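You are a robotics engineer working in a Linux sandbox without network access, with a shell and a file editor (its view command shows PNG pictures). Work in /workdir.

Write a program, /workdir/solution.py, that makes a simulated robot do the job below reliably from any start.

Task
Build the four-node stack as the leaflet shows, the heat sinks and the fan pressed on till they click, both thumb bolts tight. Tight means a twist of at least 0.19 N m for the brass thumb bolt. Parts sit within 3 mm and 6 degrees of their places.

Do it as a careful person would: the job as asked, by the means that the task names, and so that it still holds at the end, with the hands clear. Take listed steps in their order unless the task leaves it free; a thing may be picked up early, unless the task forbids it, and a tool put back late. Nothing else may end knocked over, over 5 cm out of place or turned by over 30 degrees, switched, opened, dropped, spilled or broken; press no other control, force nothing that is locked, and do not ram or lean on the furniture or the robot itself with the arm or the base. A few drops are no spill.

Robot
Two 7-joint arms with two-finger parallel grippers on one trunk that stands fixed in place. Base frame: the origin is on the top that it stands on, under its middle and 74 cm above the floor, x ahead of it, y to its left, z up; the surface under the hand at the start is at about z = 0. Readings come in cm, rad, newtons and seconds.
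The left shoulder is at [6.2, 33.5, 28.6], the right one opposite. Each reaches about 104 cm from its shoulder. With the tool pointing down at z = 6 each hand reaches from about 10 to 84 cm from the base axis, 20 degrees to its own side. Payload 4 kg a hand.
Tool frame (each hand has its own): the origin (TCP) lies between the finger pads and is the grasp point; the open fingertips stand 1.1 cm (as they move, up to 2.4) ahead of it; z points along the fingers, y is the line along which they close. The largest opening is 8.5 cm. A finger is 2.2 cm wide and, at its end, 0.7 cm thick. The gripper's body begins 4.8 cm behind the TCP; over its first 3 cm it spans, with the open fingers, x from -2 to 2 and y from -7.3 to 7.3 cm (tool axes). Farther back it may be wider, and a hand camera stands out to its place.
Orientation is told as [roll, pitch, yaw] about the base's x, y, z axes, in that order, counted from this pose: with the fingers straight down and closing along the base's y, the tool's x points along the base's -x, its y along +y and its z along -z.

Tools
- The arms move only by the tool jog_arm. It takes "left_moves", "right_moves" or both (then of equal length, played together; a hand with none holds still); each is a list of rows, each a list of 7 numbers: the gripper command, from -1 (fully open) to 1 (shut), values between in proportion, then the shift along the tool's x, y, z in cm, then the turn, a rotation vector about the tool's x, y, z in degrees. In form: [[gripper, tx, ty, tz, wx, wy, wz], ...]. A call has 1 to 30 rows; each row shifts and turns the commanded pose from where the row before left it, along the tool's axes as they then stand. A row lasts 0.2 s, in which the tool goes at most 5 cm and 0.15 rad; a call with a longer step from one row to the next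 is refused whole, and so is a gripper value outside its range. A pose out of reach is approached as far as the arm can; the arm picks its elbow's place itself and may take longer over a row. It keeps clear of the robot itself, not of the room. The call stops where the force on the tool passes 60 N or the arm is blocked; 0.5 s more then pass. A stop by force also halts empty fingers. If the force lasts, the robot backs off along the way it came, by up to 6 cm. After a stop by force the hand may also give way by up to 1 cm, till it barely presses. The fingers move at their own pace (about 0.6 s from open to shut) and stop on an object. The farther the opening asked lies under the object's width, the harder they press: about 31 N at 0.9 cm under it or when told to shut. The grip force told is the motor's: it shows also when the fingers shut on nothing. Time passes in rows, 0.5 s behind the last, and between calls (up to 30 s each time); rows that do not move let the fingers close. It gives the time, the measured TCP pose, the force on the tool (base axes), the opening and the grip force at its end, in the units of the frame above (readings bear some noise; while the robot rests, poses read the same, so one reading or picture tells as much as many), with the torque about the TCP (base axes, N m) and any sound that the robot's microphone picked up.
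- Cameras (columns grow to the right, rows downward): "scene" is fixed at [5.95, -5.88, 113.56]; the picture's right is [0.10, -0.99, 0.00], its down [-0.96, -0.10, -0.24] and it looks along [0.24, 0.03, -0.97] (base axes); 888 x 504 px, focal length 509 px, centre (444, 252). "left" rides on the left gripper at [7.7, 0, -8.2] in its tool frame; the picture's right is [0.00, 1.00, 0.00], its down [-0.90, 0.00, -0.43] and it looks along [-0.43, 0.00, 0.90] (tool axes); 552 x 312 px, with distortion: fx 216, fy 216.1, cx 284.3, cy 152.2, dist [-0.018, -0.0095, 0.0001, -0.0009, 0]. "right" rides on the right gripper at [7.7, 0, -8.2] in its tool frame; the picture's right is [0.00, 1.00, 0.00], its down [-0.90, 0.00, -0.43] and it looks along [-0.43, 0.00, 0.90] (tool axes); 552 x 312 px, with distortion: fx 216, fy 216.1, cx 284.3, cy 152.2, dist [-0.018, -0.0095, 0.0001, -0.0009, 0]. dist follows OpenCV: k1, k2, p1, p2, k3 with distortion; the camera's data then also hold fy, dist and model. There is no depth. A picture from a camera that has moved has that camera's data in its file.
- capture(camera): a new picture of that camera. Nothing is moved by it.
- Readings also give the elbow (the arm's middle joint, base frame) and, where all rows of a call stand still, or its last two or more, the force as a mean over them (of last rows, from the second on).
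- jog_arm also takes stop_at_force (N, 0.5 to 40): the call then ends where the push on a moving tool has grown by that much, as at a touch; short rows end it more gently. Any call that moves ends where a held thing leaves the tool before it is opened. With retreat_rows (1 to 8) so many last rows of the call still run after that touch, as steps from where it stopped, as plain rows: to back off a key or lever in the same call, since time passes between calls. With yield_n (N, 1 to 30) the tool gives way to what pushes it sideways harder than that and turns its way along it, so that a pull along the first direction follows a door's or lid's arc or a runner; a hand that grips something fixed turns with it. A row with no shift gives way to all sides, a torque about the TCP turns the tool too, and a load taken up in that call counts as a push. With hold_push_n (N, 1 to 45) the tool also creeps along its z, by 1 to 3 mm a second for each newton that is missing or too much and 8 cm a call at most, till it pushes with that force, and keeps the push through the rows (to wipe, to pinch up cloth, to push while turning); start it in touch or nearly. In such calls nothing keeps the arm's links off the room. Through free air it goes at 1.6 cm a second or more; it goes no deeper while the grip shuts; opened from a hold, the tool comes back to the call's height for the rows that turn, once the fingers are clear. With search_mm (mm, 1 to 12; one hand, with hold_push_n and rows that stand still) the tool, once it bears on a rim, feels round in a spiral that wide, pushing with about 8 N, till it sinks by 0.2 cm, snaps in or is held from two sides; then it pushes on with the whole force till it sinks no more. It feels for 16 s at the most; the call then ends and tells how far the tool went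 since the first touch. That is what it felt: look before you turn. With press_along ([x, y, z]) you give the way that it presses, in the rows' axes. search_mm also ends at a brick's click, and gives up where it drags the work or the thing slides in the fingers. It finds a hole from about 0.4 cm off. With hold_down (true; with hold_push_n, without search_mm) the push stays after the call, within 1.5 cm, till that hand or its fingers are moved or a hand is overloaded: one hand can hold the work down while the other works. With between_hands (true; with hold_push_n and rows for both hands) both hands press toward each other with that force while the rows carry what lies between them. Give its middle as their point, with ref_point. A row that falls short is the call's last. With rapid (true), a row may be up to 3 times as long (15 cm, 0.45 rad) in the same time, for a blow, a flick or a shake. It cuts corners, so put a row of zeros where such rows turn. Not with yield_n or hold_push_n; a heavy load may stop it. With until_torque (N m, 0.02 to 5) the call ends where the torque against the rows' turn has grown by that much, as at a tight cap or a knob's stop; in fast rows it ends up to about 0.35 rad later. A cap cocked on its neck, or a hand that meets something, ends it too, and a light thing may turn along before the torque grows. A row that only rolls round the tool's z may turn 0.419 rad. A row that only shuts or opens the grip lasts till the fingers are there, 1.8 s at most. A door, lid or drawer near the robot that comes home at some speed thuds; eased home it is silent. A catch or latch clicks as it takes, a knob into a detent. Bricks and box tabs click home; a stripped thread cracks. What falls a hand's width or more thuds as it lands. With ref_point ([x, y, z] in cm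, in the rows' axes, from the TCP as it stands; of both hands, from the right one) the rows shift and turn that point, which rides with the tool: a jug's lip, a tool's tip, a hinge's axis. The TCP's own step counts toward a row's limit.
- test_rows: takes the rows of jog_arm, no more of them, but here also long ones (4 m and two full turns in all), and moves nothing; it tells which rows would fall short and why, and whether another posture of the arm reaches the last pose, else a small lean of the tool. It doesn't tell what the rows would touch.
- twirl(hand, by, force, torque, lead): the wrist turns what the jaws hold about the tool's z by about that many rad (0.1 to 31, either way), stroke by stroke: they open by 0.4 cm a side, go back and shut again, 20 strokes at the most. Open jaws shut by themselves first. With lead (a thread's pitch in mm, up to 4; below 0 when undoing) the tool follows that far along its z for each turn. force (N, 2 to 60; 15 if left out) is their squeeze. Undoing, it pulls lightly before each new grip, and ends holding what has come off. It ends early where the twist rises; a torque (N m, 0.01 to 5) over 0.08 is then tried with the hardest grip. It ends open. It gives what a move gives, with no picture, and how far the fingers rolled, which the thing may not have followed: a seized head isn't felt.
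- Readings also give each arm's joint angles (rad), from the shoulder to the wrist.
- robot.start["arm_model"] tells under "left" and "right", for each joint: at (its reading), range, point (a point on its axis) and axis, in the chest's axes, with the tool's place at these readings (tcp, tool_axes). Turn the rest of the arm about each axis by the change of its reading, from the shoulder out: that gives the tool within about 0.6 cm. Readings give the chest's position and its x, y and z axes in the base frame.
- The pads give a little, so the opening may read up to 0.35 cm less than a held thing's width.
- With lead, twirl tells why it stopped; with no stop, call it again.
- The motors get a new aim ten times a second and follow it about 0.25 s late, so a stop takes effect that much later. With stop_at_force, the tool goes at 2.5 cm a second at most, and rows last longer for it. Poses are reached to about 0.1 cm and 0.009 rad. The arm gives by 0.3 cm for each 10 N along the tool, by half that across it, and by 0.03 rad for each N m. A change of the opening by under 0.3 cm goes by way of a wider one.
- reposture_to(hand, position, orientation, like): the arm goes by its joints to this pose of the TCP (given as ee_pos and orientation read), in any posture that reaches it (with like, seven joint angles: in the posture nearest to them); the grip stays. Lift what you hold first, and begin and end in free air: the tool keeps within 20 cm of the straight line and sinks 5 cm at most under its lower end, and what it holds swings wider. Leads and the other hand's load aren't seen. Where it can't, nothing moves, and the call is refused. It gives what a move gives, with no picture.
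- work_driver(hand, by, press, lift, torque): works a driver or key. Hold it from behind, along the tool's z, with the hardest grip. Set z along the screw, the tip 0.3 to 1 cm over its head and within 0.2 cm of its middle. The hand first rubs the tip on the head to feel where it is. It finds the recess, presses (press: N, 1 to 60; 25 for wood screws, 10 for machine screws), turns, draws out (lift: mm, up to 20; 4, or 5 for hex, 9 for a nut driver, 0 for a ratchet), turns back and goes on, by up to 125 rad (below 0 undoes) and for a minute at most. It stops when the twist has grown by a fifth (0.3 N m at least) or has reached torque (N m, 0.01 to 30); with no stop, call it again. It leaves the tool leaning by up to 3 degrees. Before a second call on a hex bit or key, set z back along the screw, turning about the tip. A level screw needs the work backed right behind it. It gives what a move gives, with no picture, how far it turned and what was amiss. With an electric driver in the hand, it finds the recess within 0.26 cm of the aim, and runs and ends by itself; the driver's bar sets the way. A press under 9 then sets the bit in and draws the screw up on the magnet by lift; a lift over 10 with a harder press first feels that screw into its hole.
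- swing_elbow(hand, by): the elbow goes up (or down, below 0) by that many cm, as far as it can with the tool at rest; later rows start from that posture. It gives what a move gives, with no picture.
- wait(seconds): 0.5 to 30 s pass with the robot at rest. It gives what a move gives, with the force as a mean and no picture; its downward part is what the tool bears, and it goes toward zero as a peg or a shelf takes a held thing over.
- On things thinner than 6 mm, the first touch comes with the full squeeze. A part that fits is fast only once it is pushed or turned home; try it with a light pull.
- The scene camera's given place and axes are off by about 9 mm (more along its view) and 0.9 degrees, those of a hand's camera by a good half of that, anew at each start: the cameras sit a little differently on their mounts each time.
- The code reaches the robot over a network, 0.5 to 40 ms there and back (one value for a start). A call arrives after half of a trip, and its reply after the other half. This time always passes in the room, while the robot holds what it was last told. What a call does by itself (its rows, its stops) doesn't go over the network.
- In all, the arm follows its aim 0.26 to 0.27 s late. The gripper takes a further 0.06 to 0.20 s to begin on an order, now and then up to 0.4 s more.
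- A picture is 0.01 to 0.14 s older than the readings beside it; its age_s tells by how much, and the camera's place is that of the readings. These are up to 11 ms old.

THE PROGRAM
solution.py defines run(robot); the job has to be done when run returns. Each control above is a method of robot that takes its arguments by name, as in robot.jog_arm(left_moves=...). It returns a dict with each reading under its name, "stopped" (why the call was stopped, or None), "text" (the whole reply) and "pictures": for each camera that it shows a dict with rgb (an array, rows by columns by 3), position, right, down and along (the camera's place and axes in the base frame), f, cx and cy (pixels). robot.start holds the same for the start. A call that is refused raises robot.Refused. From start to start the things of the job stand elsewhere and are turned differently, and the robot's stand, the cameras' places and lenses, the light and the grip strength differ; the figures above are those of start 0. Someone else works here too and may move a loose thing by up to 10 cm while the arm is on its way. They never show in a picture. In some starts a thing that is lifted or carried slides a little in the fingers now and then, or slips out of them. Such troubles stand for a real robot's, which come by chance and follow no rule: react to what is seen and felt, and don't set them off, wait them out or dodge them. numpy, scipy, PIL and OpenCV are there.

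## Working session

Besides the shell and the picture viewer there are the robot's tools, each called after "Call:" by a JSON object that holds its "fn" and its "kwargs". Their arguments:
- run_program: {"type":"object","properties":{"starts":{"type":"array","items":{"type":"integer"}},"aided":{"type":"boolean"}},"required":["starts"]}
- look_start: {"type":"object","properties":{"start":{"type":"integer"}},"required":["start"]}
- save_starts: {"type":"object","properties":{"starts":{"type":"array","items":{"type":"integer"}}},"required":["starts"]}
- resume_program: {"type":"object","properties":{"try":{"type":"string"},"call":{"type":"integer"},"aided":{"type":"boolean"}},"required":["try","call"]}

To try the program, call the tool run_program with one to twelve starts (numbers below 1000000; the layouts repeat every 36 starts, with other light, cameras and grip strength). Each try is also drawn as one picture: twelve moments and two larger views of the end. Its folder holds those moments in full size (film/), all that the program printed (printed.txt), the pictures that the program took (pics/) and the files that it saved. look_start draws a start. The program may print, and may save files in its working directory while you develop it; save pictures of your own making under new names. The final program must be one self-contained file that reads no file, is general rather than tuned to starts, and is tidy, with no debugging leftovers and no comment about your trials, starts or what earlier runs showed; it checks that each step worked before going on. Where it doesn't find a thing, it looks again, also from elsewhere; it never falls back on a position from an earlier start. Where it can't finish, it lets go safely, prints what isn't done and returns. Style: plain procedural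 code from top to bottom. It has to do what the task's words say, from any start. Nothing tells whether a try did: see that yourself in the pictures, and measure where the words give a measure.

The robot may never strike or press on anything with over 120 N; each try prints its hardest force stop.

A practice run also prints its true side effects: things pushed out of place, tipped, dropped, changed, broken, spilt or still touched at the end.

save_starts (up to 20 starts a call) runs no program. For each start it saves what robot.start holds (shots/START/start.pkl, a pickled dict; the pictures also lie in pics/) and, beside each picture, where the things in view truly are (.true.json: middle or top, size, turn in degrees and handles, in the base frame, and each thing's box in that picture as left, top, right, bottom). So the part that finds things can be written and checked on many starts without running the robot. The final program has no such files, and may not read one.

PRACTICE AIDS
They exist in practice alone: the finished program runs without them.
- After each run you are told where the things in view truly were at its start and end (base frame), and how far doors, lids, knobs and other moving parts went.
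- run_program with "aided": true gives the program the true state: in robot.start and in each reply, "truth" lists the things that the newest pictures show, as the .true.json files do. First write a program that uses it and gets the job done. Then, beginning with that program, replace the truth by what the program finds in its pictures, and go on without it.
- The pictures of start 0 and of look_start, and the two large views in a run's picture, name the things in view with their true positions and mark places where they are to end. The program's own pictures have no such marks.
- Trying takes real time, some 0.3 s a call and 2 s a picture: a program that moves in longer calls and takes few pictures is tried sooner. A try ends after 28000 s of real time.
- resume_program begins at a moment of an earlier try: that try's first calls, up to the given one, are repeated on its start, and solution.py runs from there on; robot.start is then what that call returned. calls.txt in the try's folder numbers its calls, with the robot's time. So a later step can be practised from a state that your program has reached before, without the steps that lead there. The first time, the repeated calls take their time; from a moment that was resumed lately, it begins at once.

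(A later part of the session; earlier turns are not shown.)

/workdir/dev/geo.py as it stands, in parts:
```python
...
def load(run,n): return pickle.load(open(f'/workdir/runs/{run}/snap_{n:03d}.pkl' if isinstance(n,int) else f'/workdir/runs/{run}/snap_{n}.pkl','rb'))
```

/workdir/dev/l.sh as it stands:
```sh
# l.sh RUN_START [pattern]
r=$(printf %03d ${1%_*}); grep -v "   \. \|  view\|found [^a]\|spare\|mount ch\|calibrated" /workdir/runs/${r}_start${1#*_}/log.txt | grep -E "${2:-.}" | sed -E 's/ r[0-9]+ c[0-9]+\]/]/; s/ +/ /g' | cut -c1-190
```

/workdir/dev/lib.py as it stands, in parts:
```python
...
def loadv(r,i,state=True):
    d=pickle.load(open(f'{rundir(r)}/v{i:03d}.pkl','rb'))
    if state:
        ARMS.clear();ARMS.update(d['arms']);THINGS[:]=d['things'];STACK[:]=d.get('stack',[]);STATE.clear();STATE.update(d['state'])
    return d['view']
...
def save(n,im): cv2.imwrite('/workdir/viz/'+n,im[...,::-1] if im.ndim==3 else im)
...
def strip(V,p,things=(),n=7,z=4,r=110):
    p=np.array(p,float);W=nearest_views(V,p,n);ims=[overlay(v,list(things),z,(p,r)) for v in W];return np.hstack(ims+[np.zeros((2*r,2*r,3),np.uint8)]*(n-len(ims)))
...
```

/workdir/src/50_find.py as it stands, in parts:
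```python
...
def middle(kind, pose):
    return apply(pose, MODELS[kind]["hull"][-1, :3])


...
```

```bash
cd /workdir && cat dev/drvset.py; echo ------; cat /tmp/a.py; echo -----; cat dev/lib.py; ls /tmp/drv_*; ls runs 2>/dev/null | tail -20; ls
```

```text
exec(open('/workdir/dev/lib.py').read())
import re
build_part_models();build_fixture_models()
def rounds(r,kind):
    ids=[];E=[];prev=[]
    for l in open(rundir(r)+'/log.txt'):
        m=re.search(r'view (\d+)',l)
        if m: ids.append(int(m[1]))
        m=re.search(r'found again (.*?) (\d+) ',l)
        if m and m[1]==kind:
            prev=(prev if m[2]!='13' else [])+ids[-3:];E.append((prev,int(m[2]),l.split()[0][1:]))
    return E
def aim_of(V):
    A=[];B=[]
    for v in V:
        C=camera_pose(v);d=C[:3,:3]@unit(np.array([0,-.2,1]));M=np.eye(3)-np.outer(d,d);A.append(M);B.append(M@C[:3,3])
    return np.linalg.lstsq(np.vstack(A),np.hstack(B),rcond=None)[0]
def truths(r,ids): return [t for i in ids for t in pickle.load(open(f'{rundir(r)}/v{i:03d}.pkl','rb'))['truth'] or []]
if len(sys.argv)>1:
  for r in sys.argv[1:]:
    out=[]
    for ids,reach,c in rounds(r,'drive'):
        V=[loadv(r,i) for i in ids];T=[t for t in truths(r,ids) if 'drive' in t['name']];o=[]
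        for s,p in search('drive',V,aim_of(V[-3:]),reach):
            if len(o)<5 and not any(np.linalg.norm(middle('drive',p)-middle('drive',q))<1.5 for _,q in o): o.append((s,p))
        out.append((r,ids,c,[(s,p,min([np.linalg.norm(middle('drive',p)-t['centre']) for t in T]+[99])) for s,p in o]))
    pickle.dump(out,open(f'/tmp/drv_{r}.pkl','wb'))
------
import sys;sys.argv=sys.argv[:1]
exec(open('/workdir/dev/drvset.py').read())
E0=MODELS['drive']['edges'].copy()
body=(abs(E0[:,0])>3.4)|(abs(E0[:,2]-1.1)>1)
G={'L':body&(E0[:,3]>.5),'S':body&(E0[:,3]<.5),'ll':~body&(E0[:,3]>.5),'ls':~body&(E0[:,3]<.5)}
def sup(p,W,S,m):
    MODELS['drive']['edges']=E0[m];M=np.vstack([edge_marks(v,'drive',p,S,4,600) for v in W]);MODELS['drive']['edges']=E0
    on,b,a=mark_votes(M,np.zeros(len(M))+[[0],[-2.2],[2.2]],.7).max(axis=2).sum(axis=1) if len(M) else (0,0,0)
    return f"{on/(len(M)+3)*100:2.0f}-{.4*(a+b)/(len(M)+3)*100:2.0f}"
def stable(p,S):
    S=np.vstack([S,bench_solids()]);F=shift(*middle('drive',p));c=clearance(placed(MODELS['drive']['hull'],p),S)[0]
    P=[F@nudge(np.r_[RANDOM.normal(0,.15,2),-.4,RANDOM.normal(0,.15,3)])@inverse(F)@p for _ in range(200)]
    return f"{c:.2f} {clearance(placed(MODELS['drive']['hull'],P),S,.1).max():.2f}"
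R=[]
for f in sorted(glob.glob('/tmp/drv_22*.pkl')):
    for r,ids,c,o in pickle.load(open(f,'rb')):
        V=[loadv(r,i) for i in ids];S=thing_solids(standing(),'solids')
        for s,p,d in o:
            if s<.115 and d>.6: continue
            W=nearest_views(V,middle('drive',p),6)
            R.append((d<.6,f"{'REAL' if d<.6 else '  - '} {r[3:]}@{c} {s:.2f} {middle('drive',p).round()} t{np.degrees(np.arccos(min(abs(p[2,2]),1))):.0f}".ljust(42)+' '.join(sup(p,W,S,m) for m in G.values())+f" lab{label_match(p,W,S):.2f} {stable(p,S)}"))
for _,l in sorted(R): print(l)
-----
import glob,pickle,json,sys,time,os
for _f in sorted(glob.glob('/workdir/src/*.py')): exec(compile(open(_f).read(),_f,'exec'))
np.set_printoptions(precision=2,suppress=True,linewidth=220)
def LOG(*a): pass
class Fake: pass
def start_of(s):
    r=Fake();r.start=pickle.load(open(f'/workdir/shots/{s}/start.pkl','rb'));STATE.clear();THINGS.clear();STATE.update(robot=r,reply=r.start)
    for h in HANDS: learn_arm(h)
    return [make_view(h,r.start['pictures'][h]) for h in HANDS]
def truth(s):
    T={}
    for c in ['scene','left','right']:
        for t in json.load(open(f'/workdir/shots/{s%36}/pics/000_{c}.true.json'))['things']: T[(t['name'],tuple(t['centre']))]=t
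    return list(T.values())
def rundir(r):
    a,_,b=str(r).partition('_'); return sorted(glob.glob(f'/workdir/runs/{int(a):03d}_start'+(b or '*')))[0]
def loadv(r,i,state=True):
    d=pickle.load(open(f'{rundir(r)}/v{i:03d}.pkl','rb'))
    if state:
        ARMS.clear();ARMS.update(d['arms']);THINGS[:]=d['things'];STACK[:]=d.get('stack',[]);STATE.clear();STATE.update(d['state'])
    return d['view']
def nviews(r): return len(glob.glob(rundir(r)+'/v*.pkl'))
def save(n,im): cv2.imwrite('/workdir/viz/'+n,im[...,::-1] if im.ndim==3 else im)
def tile(ims,n):
    ims=list(ims)
    while len(ims)%n: ims.append(ims[0]*0)
    return np.vstack([np.hstack(ims[i:i+n]) for i in range(0,len(ims),n)])
def survey_of(r,n=18):
    f=f'/tmp/sv_{r}.pkl'
    if not os.path.exists(f):
        V=[loadv(r,i) for i in range(min(n,nviews(r)))]; THINGS.clear()
        for h in HANDS: ARMS[h]['mount']=np.eye(4); calibrate_by_features(h,V)
        find_walls(V); pickle.dump((V,ARMS,STATE),open(f,'wb'))
    V,a,s=pickle.load(open(f,'rb')); ARMS.clear();ARMS.update(a);STATE.clear();STATE.update(s);THINGS.clear(); return V
def mosaic(V,z,x0,x1,y0,y1,res=.1,p=6):
    X,Y=np.meshgrid(np.arange(x1,x0,-res),np.arange(y1,y0,-res),indexing='ij');P=np.dstack([X,Y,X*0+z]);acc=0;W=1e-12
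    for v in V:
        px=project(v,P);w=(sample(open_pixels(v),px,cv2.INTER_NEAREST)*(30/np.linalg.norm(P-camera_pose(v)[:3,3],axis=2))**p)[...,None]
        acc=acc+w*sample(v['rgb'],px);W=W+w
    return (acc/W).astype(np.uint8)
def yaw_of(p): return np.degrees(np.arctan2(p[1,0],p[0,0]))
def desc(p): return f"[{p[0,3]:.2f} {p[1,3]:.2f} {p[2,3]:.2f}] yaw {yaw_of(p):.1f} tilt {np.degrees(np.arccos(np.clip(p[2,2],-1,1))):.1f}"
def overlay(v,things,z=2,crop=None):
    im=cv2.resize(v['rgb'],None,fx=z,fy=z,interpolation=cv2.INTER_CUBIC); S=thing_solids(things,'solids')
    for t in things:
        if 'edges' not in MODELS[t['kind']]: continue
        e=MODELS[t['kind']]['edges'];p=apply(t['pose'],e[:,:3]);p+=e[:,6:]*unit(np.cross(e[:,3:6]@t['pose'][:3,:3].T,p-camera_pose(v)[:3,3]))
        for q in (project(v,p[in_sight(v,p,S)])+.5)*z-.5: cv2.circle(im,(int(q[0]*16),int(q[1]*16)),10 if z<3 else 16,(255,0,255) if 'red' not in t['kind'] and t['kind']!='mat' else (0,255,255),-1,cv2.LINE_AA,4)
    if crop is not None:
        c=project(v,np.array(crop[0],float))*z;r=crop[1]; im=cv2.warpAffine(im,np.float32([[1,0,int(r-c[0])],[0,1,int(r-c[1])]]),(2*r,2*r))
    return im
DESC=desc
NAMES={'stack base':'base','node board':'board','silver drive':'drive','white roof':'roof','black heat sink':'heat sink'}
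def check(s):
    out=[]
    for t in truth(s):
        k=NAMES.get(t['name'],t['name']); c=[u for u in THINGS if u['kind']==k]
        if k not in MODELS: continue
        if not c: out.append(f'MISSING {k}');continue
        u=min(c,key=lambda u:np.linalg.norm(middle(k,u['pose'])-t['centre']));d=np.linalg.norm(middle(k,u['pose'])-t['centre']);per=MODELS[k]['period']
        dy=abs((yaw_of(u['pose'])-t['yaw']+per/2)%per-per/2);dt=abs(np.degrees(np.arccos(min(u['pose'][2,2],1)))-t['tilt'])
        if d>.25 or dy>(6 if k=='heat sink' else 2.5) or dt>3: out.append(f"BAD {k} {t['centre']} yaw {t['yaw']} tilt {t['tilt']}: d {d:.2f} dyaw {dy:.1f} dtilt {dt:.1f} sc {u['score']:.2f}")
    return out
def world(r):
    V=survey_of(r);a,s,T=pickle.load(open(f'/workdir/dev/world_{r.split("_")[1]}.pkl','rb'));ARMS.update(a);THINGS[:]=T
    for v in V: v.pop('open',0)
    return V
def strip(V,p,things=(),n=7,z=4,r=110):
    p=np.array(p,float);W=nearest_views(V,p,n);ims=[overlay(v,list(things),z,(p,r)) for v in W];return np.hstack(ims+[np.zeros((2*r,2*r,3),np.uint8)]*(n-len(ims)))
def by_calls(r,c):
    for i in range(nviews(r)):
        if pickle.load(open(f'{rundir(r)}/v{i:03d}.pkl','rb'))['calls']>=c: return loadv(r,i)
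def vs(r,a,b):
    """views taken between two call numbers; state as of the last"""
    import re
    ids=[int(m[2]) for m in (re.match(r'\[(\d+) .*view (\d+)',l) for l in open(rundir(r)+'/log.txt')) if m and a<=int(m[1])<=b]
    return [loadv(r,i) for i in ids]
/tmp/drv_0.pkl
/tmp/drv_1.pkl
/tmp/drv_10.pkl
/tmp/drv_11.pkl
/tmp/drv_12.pkl
/tmp/drv_13.pkl
/tmp/drv_14.pkl
/tmp/drv_15.pkl
/tmp/drv_16.pkl
/tmp/drv_17.pkl
/tmp/drv_18.pkl
/tmp/drv_19.pkl
/tmp/drv_2.pkl
/tmp/drv_20.pkl
/tmp/drv_21.pkl
/tmp/drv_22.pkl
/tmp/drv_22_42.pkl
/tmp/drv_22_44.pkl
/tmp/drv_22_55.pkl
/tmp/drv_22_57.pkl
/tmp/drv_22_61.pkl
/tmp/drv_22_70.pkl
/tmp/drv_23.pkl
/tmp/drv_24.pkl
/tmp/drv_25.pkl
/tmp/drv_26.pkl
/tmp/drv_27.pkl
/tmp/drv_28.pkl
/tmp/drv_29.pkl
/tmp/drv_3.pkl
/tmp/drv_30.pkl
/tmp/drv_31.pkl
/tmp/drv_32.pkl
/tmp/drv_33.pkl
/tmp/drv_34.pkl
/tmp/drv_35.pkl
/tmp/drv_4.pkl
/tmp/drv_5.pkl
/tmp/drv_6.pkl
/tmp/drv_7.pkl
/tmp/drv_8.pkl
/tmp/drv_9.pkl
020_start28
020_start29
020_start30
020_start31
020_start32
020_start33
020_start34
020_start35
021_start36
021_start37
021_start38
021_start41
021_start46
021_start48
022_start42
022_start44
022_start55
022_start57
022_start61
022_start70
dev
pics
runs
shots
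solution.py
src
start0
viz
```

```bash
cd /workdir && sed -i 's#drv_22\*.pkl#drv_22_*.pkl#' /tmp/a.py && time python /tmp/a.py
```

```text
  -  42@157 0.18 [74. -9.  5.] t9         55- 5 41- 7 60- 1 51- 1 lab0.66 3.00 0.10
  -  42@157 0.19 [ 74. -11.   4.] t12     56- 6 41- 7 62- 1 52- 1 lab0.66 2.65 0.10
  -  42@168 0.17 [74. -7.  4.] t14        54- 7 40- 7 61- 1 52- 1 lab0.65 2.06 0.10
  -  42@168 0.17 [74. -9.  4.] t9         56- 6 40- 8 60- 1 50- 1 lab0.63 3.00 0.10
  -  42@168 0.18 [ 74. -11.   4.] t14     56- 6 41- 7 61- 1 52- 1 lab0.63 2.10 0.10
  -  42@168 0.18 [74. -5.  4.] t9         53- 6 39- 8 61- 1 51- 1 lab0.68 3.00 0.10
  -  42@336 0.13 [34. -9.  4.] t57        48- 4 39- 5 32-11 27- 9 lab0.63 2.75 0.10
  -  42@336 0.14 [ 25. -12.   5.] t0      41- 7 23-12 64- 4 46- 4 lab0.68 0.07 0.10
  -  42@336 0.14 [ 58. -36.   1.] t0      25- 7 20- 7 34- 4 38- 1 lab0.69 0.00 -0.41
  -  42@678 0.12 [ 17. -12.  11.] t29     55- 9 42- 6 66- 2 48- 2 lab0.72 0.42 0.10
  -  42@678 0.15 [23.  2. 10.] t90        29-15 24-13 54- 9 13-11 lab0.77 -0.14 0.10
  -  42@687 0.12 [23.  1.  5.] t21        49-13 28-14 55-19 45-15 lab0.40 -0.18 0.10
  -  42@687 0.12 [23.  2. 10.] t88        25-14 19-10 50-10  9-15 lab0.64 -0.16 0.10
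  -  42@775 0.12 [30.  1. 14.] t9         32- 7 21- 6 49- 5 40- 2 lab0.44 0.06 0.10
  -  42@775 0.17 [31. -1. 14.] t11        44- 6 35- 8 60- 1 47- 0 lab0.72 0.17 0.10
  -  55@248 0.26 [ 19. -39.   3.] t1      49- 6 37-12  0- 0  0- 0 lab0.72 0.06 0.10
  -  55@535 0.14 [ 13. -49.   1.] t0      75- 2 55- 5 78- 1 59- 1 lab0.68 -0.04 -0.41
  -  55@535 0.15 [ 41. -52.   2.] t79     47-17 27-14 53-15 18-13 lab0.59 0.10 0.10
  -  55@535 0.15 [ 41. -53.   3.] t67     56-16 30-10 38-29 21-13 lab0.64 0.68 0.10
  -  55@572 0.13 [ 43. -17.   5.] t32     34-11 26-12 47-15 43-10 lab0.59 -0.06 0.10
  -  57@65 0.15 [ 42. -41.   2.] t0       53- 7 34- 8 69- 4 49- 2 lab0.64 -0.01 -0.42
REAL 42@109 0.17 [ 48. -43.   1.] t4      38- 7 29- 6 11-21 36- 5 lab0.73 -0.25 -0.64
REAL 42@118 0.18 [ 48. -43.   1.] t4      42- 6 29- 8 15-20 37- 5 lab0.71 -0.22 -0.61
REAL 42@128 0.18 [ 48. -43.   1.] t2      40- 8 31- 7 20-20 40-11 lab0.77 -0.23 -0.61
REAL 42@148 0.16 [ 63. -33.   1.] t0      36-10 22-12 49-12 30-10 lab0.63 -0.00 -0.42
REAL 42@157 0.14 [ 63. -33.   1.] t0      36-12 22-13 42-14 29-16 lab0.64 -0.00 -0.42
REAL 42@327 0.17 [ 48. -26.   2.] t0      47- 9 27-12 19-25 26-18 lab0.80 -0.02 -0.42
REAL 42@336 0.20 [ 48. -26.   2.] t0      48- 8 27-12 30-23 27-21 lab0.80 -0.02 -0.43
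REAL 42@336 0.22 [ 63. -33.   1.] t0      37- 7 30- 7 44-18 24-20 lab0.89 -0.00 -0.43
REAL 42@347 0.21 [ 48. -26.   2.] t0      39- 9 29-12 30-19 25-19 lab0.91 -0.04 -0.45
REAL 42@347 0.21 [ 63. -33.   1.] t0      34-10 29- 9 40-14 43-13 lab0.89 -0.00 -0.44
REAL 42@465 0.14 [ 48. -26.   2.] t0      51-16 47- 8 72- 9 54- 6 lab0.57 -0.04 -0.42
REAL 42@465 0.20 [ 63. -33.   1.] t12     61- 4 30- 8 26-24 24- 3 lab0.82 -0.17 -0.46
REAL 42@474 0.17 [ 63. -33.   1.] t9      58- 5 31-10 27-24 26- 9 lab0.81 -0.24 -0.62
REAL 42@474 0.31 [ 48. -26.   2.] t0      47-12 38-12 54-14 47-10 lab0.89 -0.01 -0.41
REAL 42@484 0.19 [ 48. -26.   2.] t0      38-13 29-14 41-15 39-14 lab0.80 -0.03 -0.46
REAL 42@708 0.16 [ 63. -33.   1.] t0      36-10 25-10 21-11 42- 7 lab0.75 -0.00 -0.44
REAL 42@718 0.15 [ 63. -33.   1.] t2      43-10 25-12 27-21 37-14 lab0.70 -0.19 -0.58
REAL 42@730 0.19 [ 63. -33.   1.] t0      34-11 28-10 30-12 51- 7 lab0.86 -0.00 -0.43
REAL 42@766 0.12 [45.  6.  1.] t0         27-14 28- 9 33-14 42-10 lab0.69 -0.00 -0.43
REAL 42@775 0.13 [45.  6.  1.] t0         30-14 31- 8 36-17 36-13 lab0.69 -0.00 -0.42
REAL 44@62 0.22 [ 45. -11.   2.] t0       41-17 41-18 50-27 43-16 lab0.91 -0.00 -0.41
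REAL 55@572 0.28 [ 31. -23.   1.] t90     41-19 33-15 73-27 71-14 lab0.98 -0.00 -0.41
REAL 55@603 0.23 [ 30. -75.   1.] t0      45-20 40-12 47-36 60-13 lab0.94 -0.00 -0.42
REAL 57@65 0.20 [ 64. -50.   1.] t0       39- 7 29-10 21-17 32-14 lab0.92 -0.00 -0.43
REAL 57@74 0.31 [ 64. -50.   1.] t4       53- 8 38- 8 41-14 44- 9 lab0.87 -0.16 -0.51
REAL 61@489 0.15 [45. -4.  1.] t0         36-19 35-12 51-21 56-11 lab0.67 -0.00 -0.44
REAL 61@66 0.21 [ 45. -47.   1.] t0       43-14 40-11 33-24 36-22 lab0.85 -0.00 -0.44
REAL 61@75 0.21 [ 45. -47.   1.] t0       45-15 40-12 37-22 43-21 lab0.81 -0.00 -0.43
REAL 70@67 0.31 [ 46. -42.   2.] t0       46-12 32-19 52-15 52-19 lab1.02 -0.00 -0.41
real	0m5.021s
user	0m8.470s
sys	0m0.892s
```

```bash
cd /workdir && cat > /tmp/b.py <<'E'
import sys;sys.argv=sys.argv[:1]
exec(open('/workdir/dev/drvset.py').read())
want=[('22_42','157',[74,-11,4]),('22_42','336',[25,-12,5]),('22_42','775',[31,-1,14]),('22_55','248',[19,-39,3]),('22_55','535',[13,-49,1]),('22_57','65',[42,-41,2]),('22_42','766',[45,6,1]),('22_42','157',[63,-33,1])]
rows=[]
for rr,cc,w in want:
    for r,ids,c,o in pickle.load(open(f'/tmp/drv_{rr}.pkl','rb')):
        if c!=cc: continue
        V=[loadv(r,i) for i in ids]
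        s,p,d=min(o,key=lambda e:np.linalg.norm(middle('drive',e[1])-w))
        rows.append(strip(V,middle('drive',p),[{'kind':'drive','pose':p}],n=6,z=2,r=80))
save('a.png',np.vstack(rows))
E
python /tmp/b.py
```

```text
(no output)
```

View /workdir/viz/a.png

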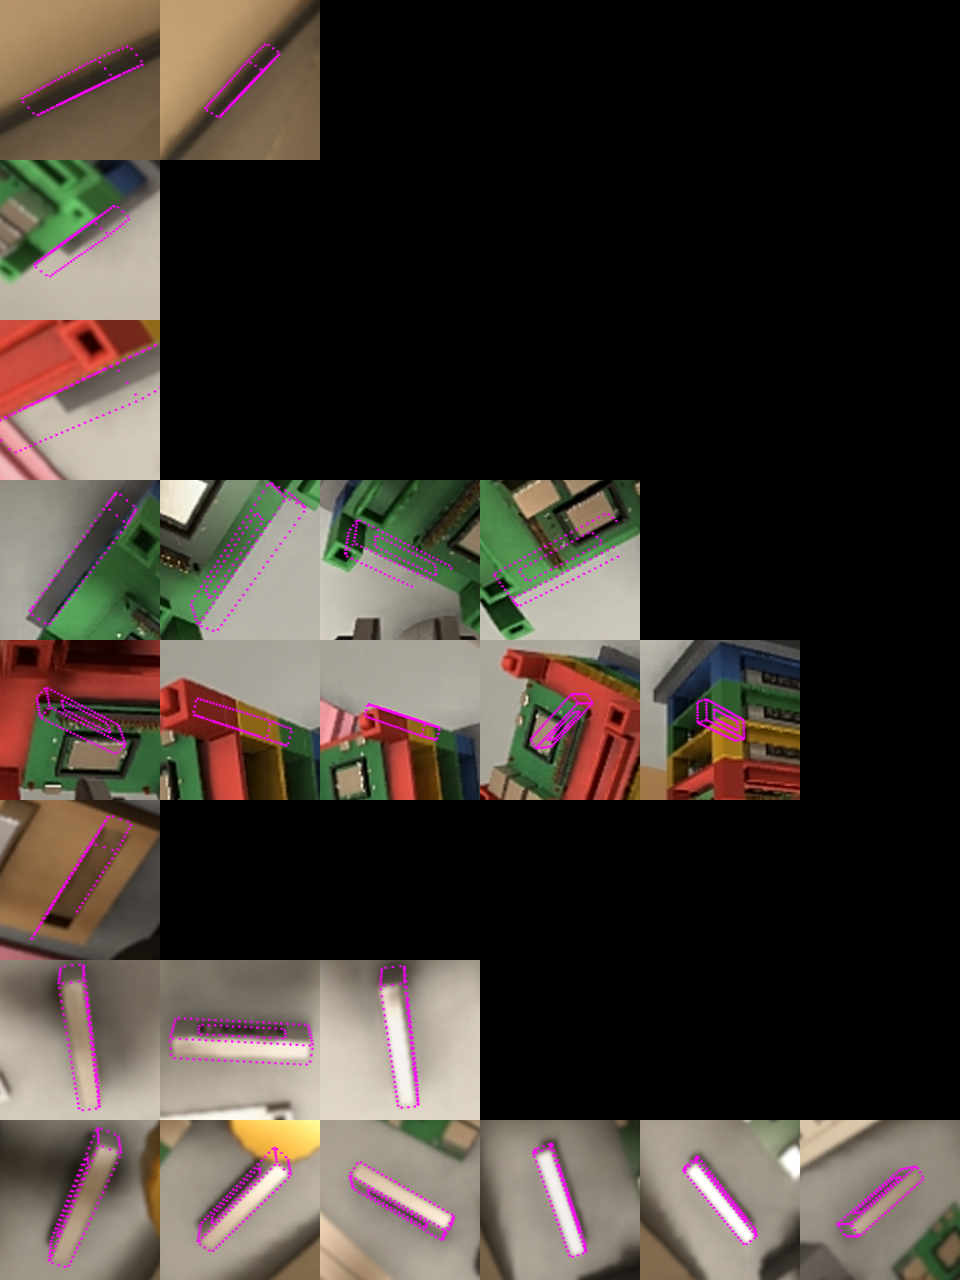

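```bash
cd /workdir && grep -h -E "fins|way up" runs/022_start*/log.txt | sed -E 's/ r[0-9]+ c[0-9]+//' | awk '/fins/{if($0!~/\[\]/) l=$0; next} {print l, " => ", $0; l=""}' | sed -E 's/([0-9]\.[0-9]{2})[0-9]+/\1/g' | cut -c1-120; grep -h -E "after " runs/022_start*/log.txt | sed -E 's/.*after //' | awk '{k=$1; if($2=="deck")k="deck"; s=($2=="deck")?$3:$2; a[k]=a[k]" "s} END{for(k in a) print k, a[k]}'; grep -h -E "after bolt" runs/02[12]_start*/log.txt | sed -E 's/.*after //'
```

```text
[80 172s] fins [1.21 1.06]  =>  [80 172s] way up heat sink 0.65 0.0
[98 204s] fins [0.05 0.31]  =>  [98 204s] way up heat sink -0.23 0.0
[98 204s] fins [0.05 0.31]  =>  [135 287s] way up drive 0.03 -0.03
  =>  [174 372s] way up drive 0.0 0.0
  =>  [357 709s] way up drive 0.02 -0.02
  =>  [491 1006s] way up drive 0.18 -0.18
[541 1106s] fins [1.97 0.75]  =>  [541 1106s] way up heat sink 1.42 0.0
[541 1106s] fins [1.97 0.75]  =>  [740 1510s] way up drive 0.01 -0.01
  =>  [790 1626s] way up drive 0.24 -0.24
  =>  [835 1714s] way up heat sink 0.0 0.0
[884 1827s] fins [0.55 0.3 ]  =>  [884 1827s] way up heat sink -0.00 0.0
[912 1875s] fins [1.31 0.19]  =>  [912 1875s] way up heat sink 0.75 0.0
[912 1875s] fins [1.31 0.19]  =>  [70 136s] way up drive 0.21 -0.21
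[155 288s] fins [1.63]  =>  [155 288s] way up heat sink 1.08 0.0
[354 657s] fins [2.26]  =>  [354 657s] way up heat sink 1.71 0.0
[389 740s] fins [3.01 0.82]  =>  [389 740s] way up heat sink 2.45 0.0
[493 934s] fins [3.95 4.52]  =>  [493 934s] way up heat sink 3.97 0.0
[136 258s] fins [0.02 0.01]  =>  [136 258s] way up heat sink -0.52 0.0
[136 258s] fins [0.02 0.01]  =>  [254 504s] way up drive 0.01 -0.01
[305 600s] fins [0.62 4.33]  =>  [305 600s] way up heat sink 3.78 0.0
[410 807s] fins [2.99 7.52]  =>  [410 807s] way up heat sink 6.96 0.0
[410 807s] fins [2.99 7.52]  =>  [550 1100s] way up drive -0.20 0.20
  =>  [578 1155s] way up drive 0.37 -0.37
  =>  [611 1230s] way up drive 0.30 -0.30
[660 1332s] fins [4.1]  =>  [660 1332s] way up heat sink -0.50 3.55
[688 1383s] fins [12.32  5.96]  =>  [688 1383s] way up heat sink 11.77 0.0
[688 1383s] fins [12.32  5.96]  =>  [83 171s] way up drive 0.18 -0.18
[252 478s] fins [1.83 2.42]  =>  [252 478s] way up heat sink 1.87 0.0
[465 944s] fins [0.26 0.44]  =>  [465 944s] way up heat sink -0.10 0.0
[493 1002s] fins [0.59 0.24]  =>  [493 1002s] way up heat sink 0.03 0.0
[570 1140s] fins [0.27 1.53]  =>  [570 1140s] way up heat sink 0.97 0.0
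[598 1201s] fins [0.3]  =>  [598 1201s] way up heat sink -0.24 0.0
[625 1257s] fins [1.03 0.73]  =>  [625 1257s] way up heat sink 0.48 0.0
[656 1316s] fins [2.23 2.88]  =>  [656 1316s] way up heat sink 2.32 0.0
[656 1316s] fins [2.23 2.88]  =>  [90 203s] way up drive 0.24 -0.24
[288 604s] fins [2.5  2.86]  =>  [288 604s] way up heat sink 2.31 0.0
[288 604s] fins [2.5  2.86]  =>  [496 1028s] way up drive 0.22 -0.22
[534 1095s] fins [0.11 3.65]  =>  [534 1095s] way up heat sink 3.09 0.0
[563 1146s] fins [2.66 6.17]  =>  [563 1146s] way up heat sink 5.62 0.0
[563 1146s] fins [2.66 6.17]  =>  [74 140s] way up drive 0.18 -0.18
[298 593s] fins [2.9  3.88]  =>  [298 593s] way up heat sink 3.33 0.0
[413 809s] fins [2.4  3.75]  =>  [413 809s] way up heat sink 3.19 0.0
[525 1014s] fins [3.99 3.26]  =>  [525 1014s] way up heat sink 3.44 0.0
board  0.26 0.22 0.22 0.27 0.26 0.3 0.32 0.35 0.35 0.34 0.35 0.31 0.23 0.29 0.23 0.26 0.2 0.33 0.3 0.19 0.29 0.3 0.21 0.29
drive  0.27 0.22 0.4 0.39 0.12 0.16 0.11 0.2 0.15 0.19 0.24 0.3 0.31 0.32 0.33 0.18 0.42 0.37 0.23 0.4 0.06 0.2 0.36 0.35 0.39 0.39 0.33 0.15 0.2
bolt  0.17 0.33 0.32 0.31 0.18 0.38 0.0 0.45 0.37 0.26 0.34 0.38 0.48 0.34 0.45
deck  0.38 0.35 0.25 0.42 0.39 0.47 0.41 0.45 0.41 0.41 0.33 0.43 0.38 0.43 0.33 0.46 0.33 0.37 0.31 0.42 0.41 0.42 0.43 0.45
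roof  0.29 0.32 0.33 0.35 0.28 0.32
bolt 0.17 [ 0.09  0.15 -0.    0.    0.    0.04]
bolt 0.33 [-2.64  2.03 -0.6   0.9   0.96 -0.  ]
bolt 0.32 [ 0.02  0.34 -0.    0.   -0.   -0.03]
bolt 0.31 [-0.04 -0.67 -0.    0.    0.   -0.01]
bolt 0.18 [ 0.92  0.1   0.   -0.    0.    0.03]
bolt 0.38 [ 1.45 -0.01 -0.    0.    0.    0.01]
bolt 0.0 [-0.  0.  0.  0.  0. -0.]
bolt 0.45 [ 0.44 -2.34  0.06 -0.45 -0.18  0.03]
bolt 0.37 [ 0.25  0.01 -0.    0.    0.   -0.  ]
bolt 0.26 [-0.36  0.14 -0.    0.    0.    0.01]
bolt 0.34 [-0.36 -0.08 -0.   -0.    0.   -0.01]
bolt 0.38 [-0.1  0.4  0.   0.   0.   0. ]
bolt 0.48 [ 0.52  0.44  0.   -0.    0.    0.01]
bolt 0.34 [-0.35  0.54  0.   -0.   -0.   -0.01]
bolt 0.45 [ 0.02  0.61 -0.   -0.    0.   -0.01]
```

```bash
cd /workdir && grep -h -E "last look" runs/02[12]_start*/log.txt | sed -E 's/.*last look //; s/[a-z]+ deck/deck/; s/heat sink/sink/' | sort -k1,1 -k2,2n | awk '{n[$1]++; if(n[$1]<=14) a[$1]=a[$1]" "$2} END{for(k in a) print k, n[k], a[k]}'; grep -h -B3 -A1 "left the tool" runs/02[12]_start*/log.txt | cut -c1-200 | head -50
```

```text
fan 10  0.54 0.55 0.56 0.57 0.57 0.57 0.62 0.63 0.63 0.64
sink 108  0.11 0.13 0.14 0.16 0.16 0.17 0.19 0.21 0.24 0.25 0.25 0.26 0.26 0.27
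board 54  0.1 0.13 0.14 0.15 0.15 0.16 0.16 0.17 0.18 0.18 0.19 0.19 0.2 0.2
base 4  0.31 0.4 0.48 0.48
drive 74  -0.0 -0.0 0.0 0.0 0.0 0.0 0.0 0.0 0.04 0.04 0.07 0.07 0.1 0.11
bolt 20  0.06 0.26 0.28 0.28 0.3 0.36 0.37 0.37 0.38 0.38 0.38 0.4 0.41 0.41
deck 60  0.01 0.01 0.31 0.32 0.34 0.35 0.35 0.36 0.37 0.37 0.37 0.37 0.38 0.39
roof 14  0.27 0.29 0.31 0.31 0.32 0.33 0.33 0.33 0.33 0.34 0.34 0.35 0.37 0.4
[351 654s r511 c46]   . jog_a l [45.5  10.74  2.96] [ -0.1   0.1 178.5] F [-0.5 -0.4 -0.3] o 2.59  {'stop_at_force': 6}
[352 657s r512 c46]   . jog_a l [45.5  10.74  2.95] [ -0.1   0.1 178.6] F [ 1.5 -0.1  0.3] o 1.8  
[353 658s r513 c46]   . jog_a l [45.55 10.67  7.94] [  0.    0.2 178.5] F [-0.3  0.  -0.6] o 1.8  {'stop_at_force': 15}
[354 661s r515 c46]   . repos l [43.03  8.49 10.03] [  0.    0.1 151.5] F [0.  0.5 0.2] o 0.01  dq=2.31  stopped (left hand): the held thing left the tool; the commanded pose is now the measured one
[355 664s r516 c46]   . jog_a l [43.04  8.5  10.04] [  0.    0.2 151.6] F [-0.1  0.8 -0.1] o 2.27  
--
[538 1007s r748 c73]   . jog_a r [17.53 18.05  2.76] [   0.2    0.1 -106.3] F [-0.7  0.4  0.6] o 3.65  {'stop_at_force': 6}
[539 1010s r749 c73]   . jog_a r [17.53 18.05  2.75] [   0.2    0.1 -106.3] F [ 0.1  0.1 -0.2] o 2.8  
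[540 1010s r751 c73]   . jog_a r [17.6  18.02  7.88] [   0.2    0.1 -106.3] F [-0.2  0.2 -1.4] o 2.8  {'stop_at_force': 15}
[541 1013s r753 c73]   . repos r [22.56  9.2  17.2 ] [ -0.3   0.1 174.1] F [-0.3  0.1  0.6] o 0.0  dq=1.37  heard: thud stopped (right hand): the held thing left the tool; the commanded pose is now th
[542 1018s r754 c73]   . jog_a r [22.52  9.2  17.19] [ -0.3   0.1 174.3] F [-0.5  0.  -0.9] o 3.28  
--
[792 1465s r1074 c123] last look roof 0.32 [ 0.07  0.4   0.   -0.    0.   -0.1 ]
[793 1465s r1075 c123]   . jog_a r [ 36.18 -23.04   2.55] [   0.2  -10.  -112.1] F [ 0.2  0.7 -0.6] o 6.52  {'stop_at_force': 6} stops so far: 7, the hardest at 71 N
[794 1468s r1076 c123]   . jog_a r [ 36.18 -23.03   2.56] [   0.3  -10.  -112.1] F [ 0.7  0.5 -0.3] o 5.67   stops so far: 7, the hardest at 71 N
[795 1469s r1077 c123]   . jog_a r [ 36.12 -23.18   5.39] [   0.4   -9.9 -112.1] F [-0.1  0.1  0.4] o 0.01  {'stop_at_force': 15} stops so far: 7, the hardest at 71 N stopped in row 8 (right hand): th
[796 1471s r1078 c123]   . jog_a r [ 36.13 -23.17   5.42] [   0.4   -9.9 -112.1] F [-0.2  0.4 -0.3] o 6.11   stops so far: 7, the hardest at 71 N
--
[815 1518s r1109 c133]   . jog_a r [ 36.72 -23.37   2.57] [ 0.2 10.  66.6] F [ 0.3 -0.1  0.2] o 6.49  {'stop_at_force': 6} stops so far: 7, the hardest at 71 N
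[816 1521s r1110 c133]   . jog_a r [ 36.71 -23.38   2.57] [ 0.2 10.  66.6] F [0.2 0.1 0. ] o 5.7   stops so far: 7, the hardest at 71 N
[817 1522s r1112 c133]   . jog_a r [ 36.9  -23.17   7.58] [ 0.2 10.  66.6] F [ 0.5 -0.2 -0.4] o 5.66  {'stop_at_force': 15} stops so far: 7, the hardest at 71 N
[818 1525s r1113 c133]   . repos r [ 37.06 -23.19   9.61] [ 0.2 10.  66.6] F [-0.3 -0.3 -0.3] o 0.0  dq=0.16  stops so far: 7, the hardest at 71 N stopped (right hand): the held thing left the tool; t
[819 1526s r1113 c133]   . jog_a r [ 37.04 -23.19   9.55] [ 0.2 10.  66.6] F [ 0.1 -0.2 -0.1] o 6.12   stops so far: 7, the hardest at 71 N
--
[836 1563s r1143 c144] last look roof 0.31 [-0.41 -0.38  0.   -0.   -0.   -0.06]
[837 1563s r1144 c144]   . jog_a r [ 36.54 -23.3    2.57] [  0.   -9.9 -23.3] F [0.3 0.7 0.1] o 6.52  {'stop_at_force': 6} stops so far: 7, the hardest at 71 N
[838 1566s r1145 c144]   . jog_a r [ 36.57 -23.29   2.61] [  0.1 -10.  -23.3] F [0.  0.1 0.7] o 5.69   stops so far: 7, the hardest at 71 N
[839 1568s r1146 c144]   . jog_a r [ 36.63 -23.29   5.04] [  0.  -10.  -23.3] F [-0.4  0.6  0.4] o 0.01  {'stop_at_force': 15} stops so far: 7, the hardest at 71 N stopped in row 7 (right hand): the h
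[840 1569s r1147 c144]   . jog_a r [ 36.62 -23.29   5.04] [  0.  -10.  -23.3] F [-0.6 -0.2  0.7] o 6.11   stops so far: 7, the hardest at 71 N
--
[119 224s r204 c33]   . jog_a r [ 59.89 -29.15   2.79] [ 0.1  0.  72.6] F [-0.3  0.5  1.3] o 2.78  
[120 225s r205 c33]   . jog_a r [ 59.87 -29.2    7.81] [ 0.1  0.  72.6] F [ 0.5 -0.2  0.5] o 2.78  {'stop_at_force': 15}
[121 228s r206 c33]   . repos r [ 59.89 -29.2   19.88] [ 0.1 -0.1 73.1] F [ 0.6  0.4 -0.1] o 2.78  dq=0.02 
[122 229s r210 c33]   . repos r [35.41 -4.5  12.31] [   0.1   -0.3 -110.2] F [ 0.7 -0.1  0.1] o 0.0  dq=0.89  heard: thud stopped (right hand): the held thing left the tool; the commanded pose is now 
[123 236s r211 c33]   . jog_a r [35.44 -4.54 12.3 ] [   0.1   -0.3 -110.5] F [0.5 0.1 0. ] o 3.29  
--
[1492 2147s r1802 c54]   . jog_a r [29.59 31.7   3.01] [ -0.1   0.1 -91.5] F [ 0.2  0.7 -0.5] o 2.56  {'stop_at_force': 6}
[1493 2150s r1803 c54]   . jog_a r [29.6  31.69  3.02] [ -0.1   0.1 -91.5] F [0.1 0.1 0.9] o 1.78  
[1494 2151s r1804 c54]   . jog_a r [29.63 31.6   7.92] [  0.    0.1 -91.5] F [ 0.6  0.2 -0.3] o 1.78  {'stop_at_force': 15}
[1495 2154s r1806 c54]   . repos r [28.9  28.23  9.95] [ -0.1  -0.1 -68. ] F [-0.1 -0.6  0.6] o 0.0  dq=2.03  stopped (right hand): the held thing left the tool; the commanded pose is now the measured
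[1496 2156s r1807 c54]   . jog_a r [28.91 28.2  10.  ] [ -0.1   0.  -68.3] F [ 0.3 -0.6  0.4] o 2.28  
--
[313 611s r592 c109]   . jog_a r [ 47.65 -26.14   3.92] [  0.1  -0.1 178.4] F [ 0.5  0.1 -0.3] o 1.11  
[314 612s r595 c109]   . jog_a r [ 47.69 -26.16   8.98] [  0.1   0.  178.4] F [ 0.   0.8 -0.3] o 1.07  {'stop_at_force': 15}
[315 615s r596 c109]   . repos r [ 47.67 -26.16  12.01] [  0.1   0.  178.4] F [ 0.6  0.1 -0.3] o 0.05  dq=0.00 
[316 616s r596 c110]   . repos r [ 47.69 -26.17  12.01] [  0.1   0.  178.4] F [ 1.   0.3 -0.1] o 0.05  dq=2.30  stopped (right hand): the held thing left the tool; the commanded pose is now the measur
[317 617s r597 c110]   . jog_a r [ 47.69 -26.16  12.  ] [  0.1   0.  178.4] F [0.4 0.  0.7] o 1.6  
--
[564 1146s r1056 c165] last look red deck 0.43 [ 0.28 -0.45  0.   -0.    0.   -0.13]
[565 1146s r1058 c165]   . jog_a l [47.22 11.44  2.88] [ 0.1  0.  88.1] F [-0.5  0.4  0.1] o 2.66  {'stop_at_force': 6}
```

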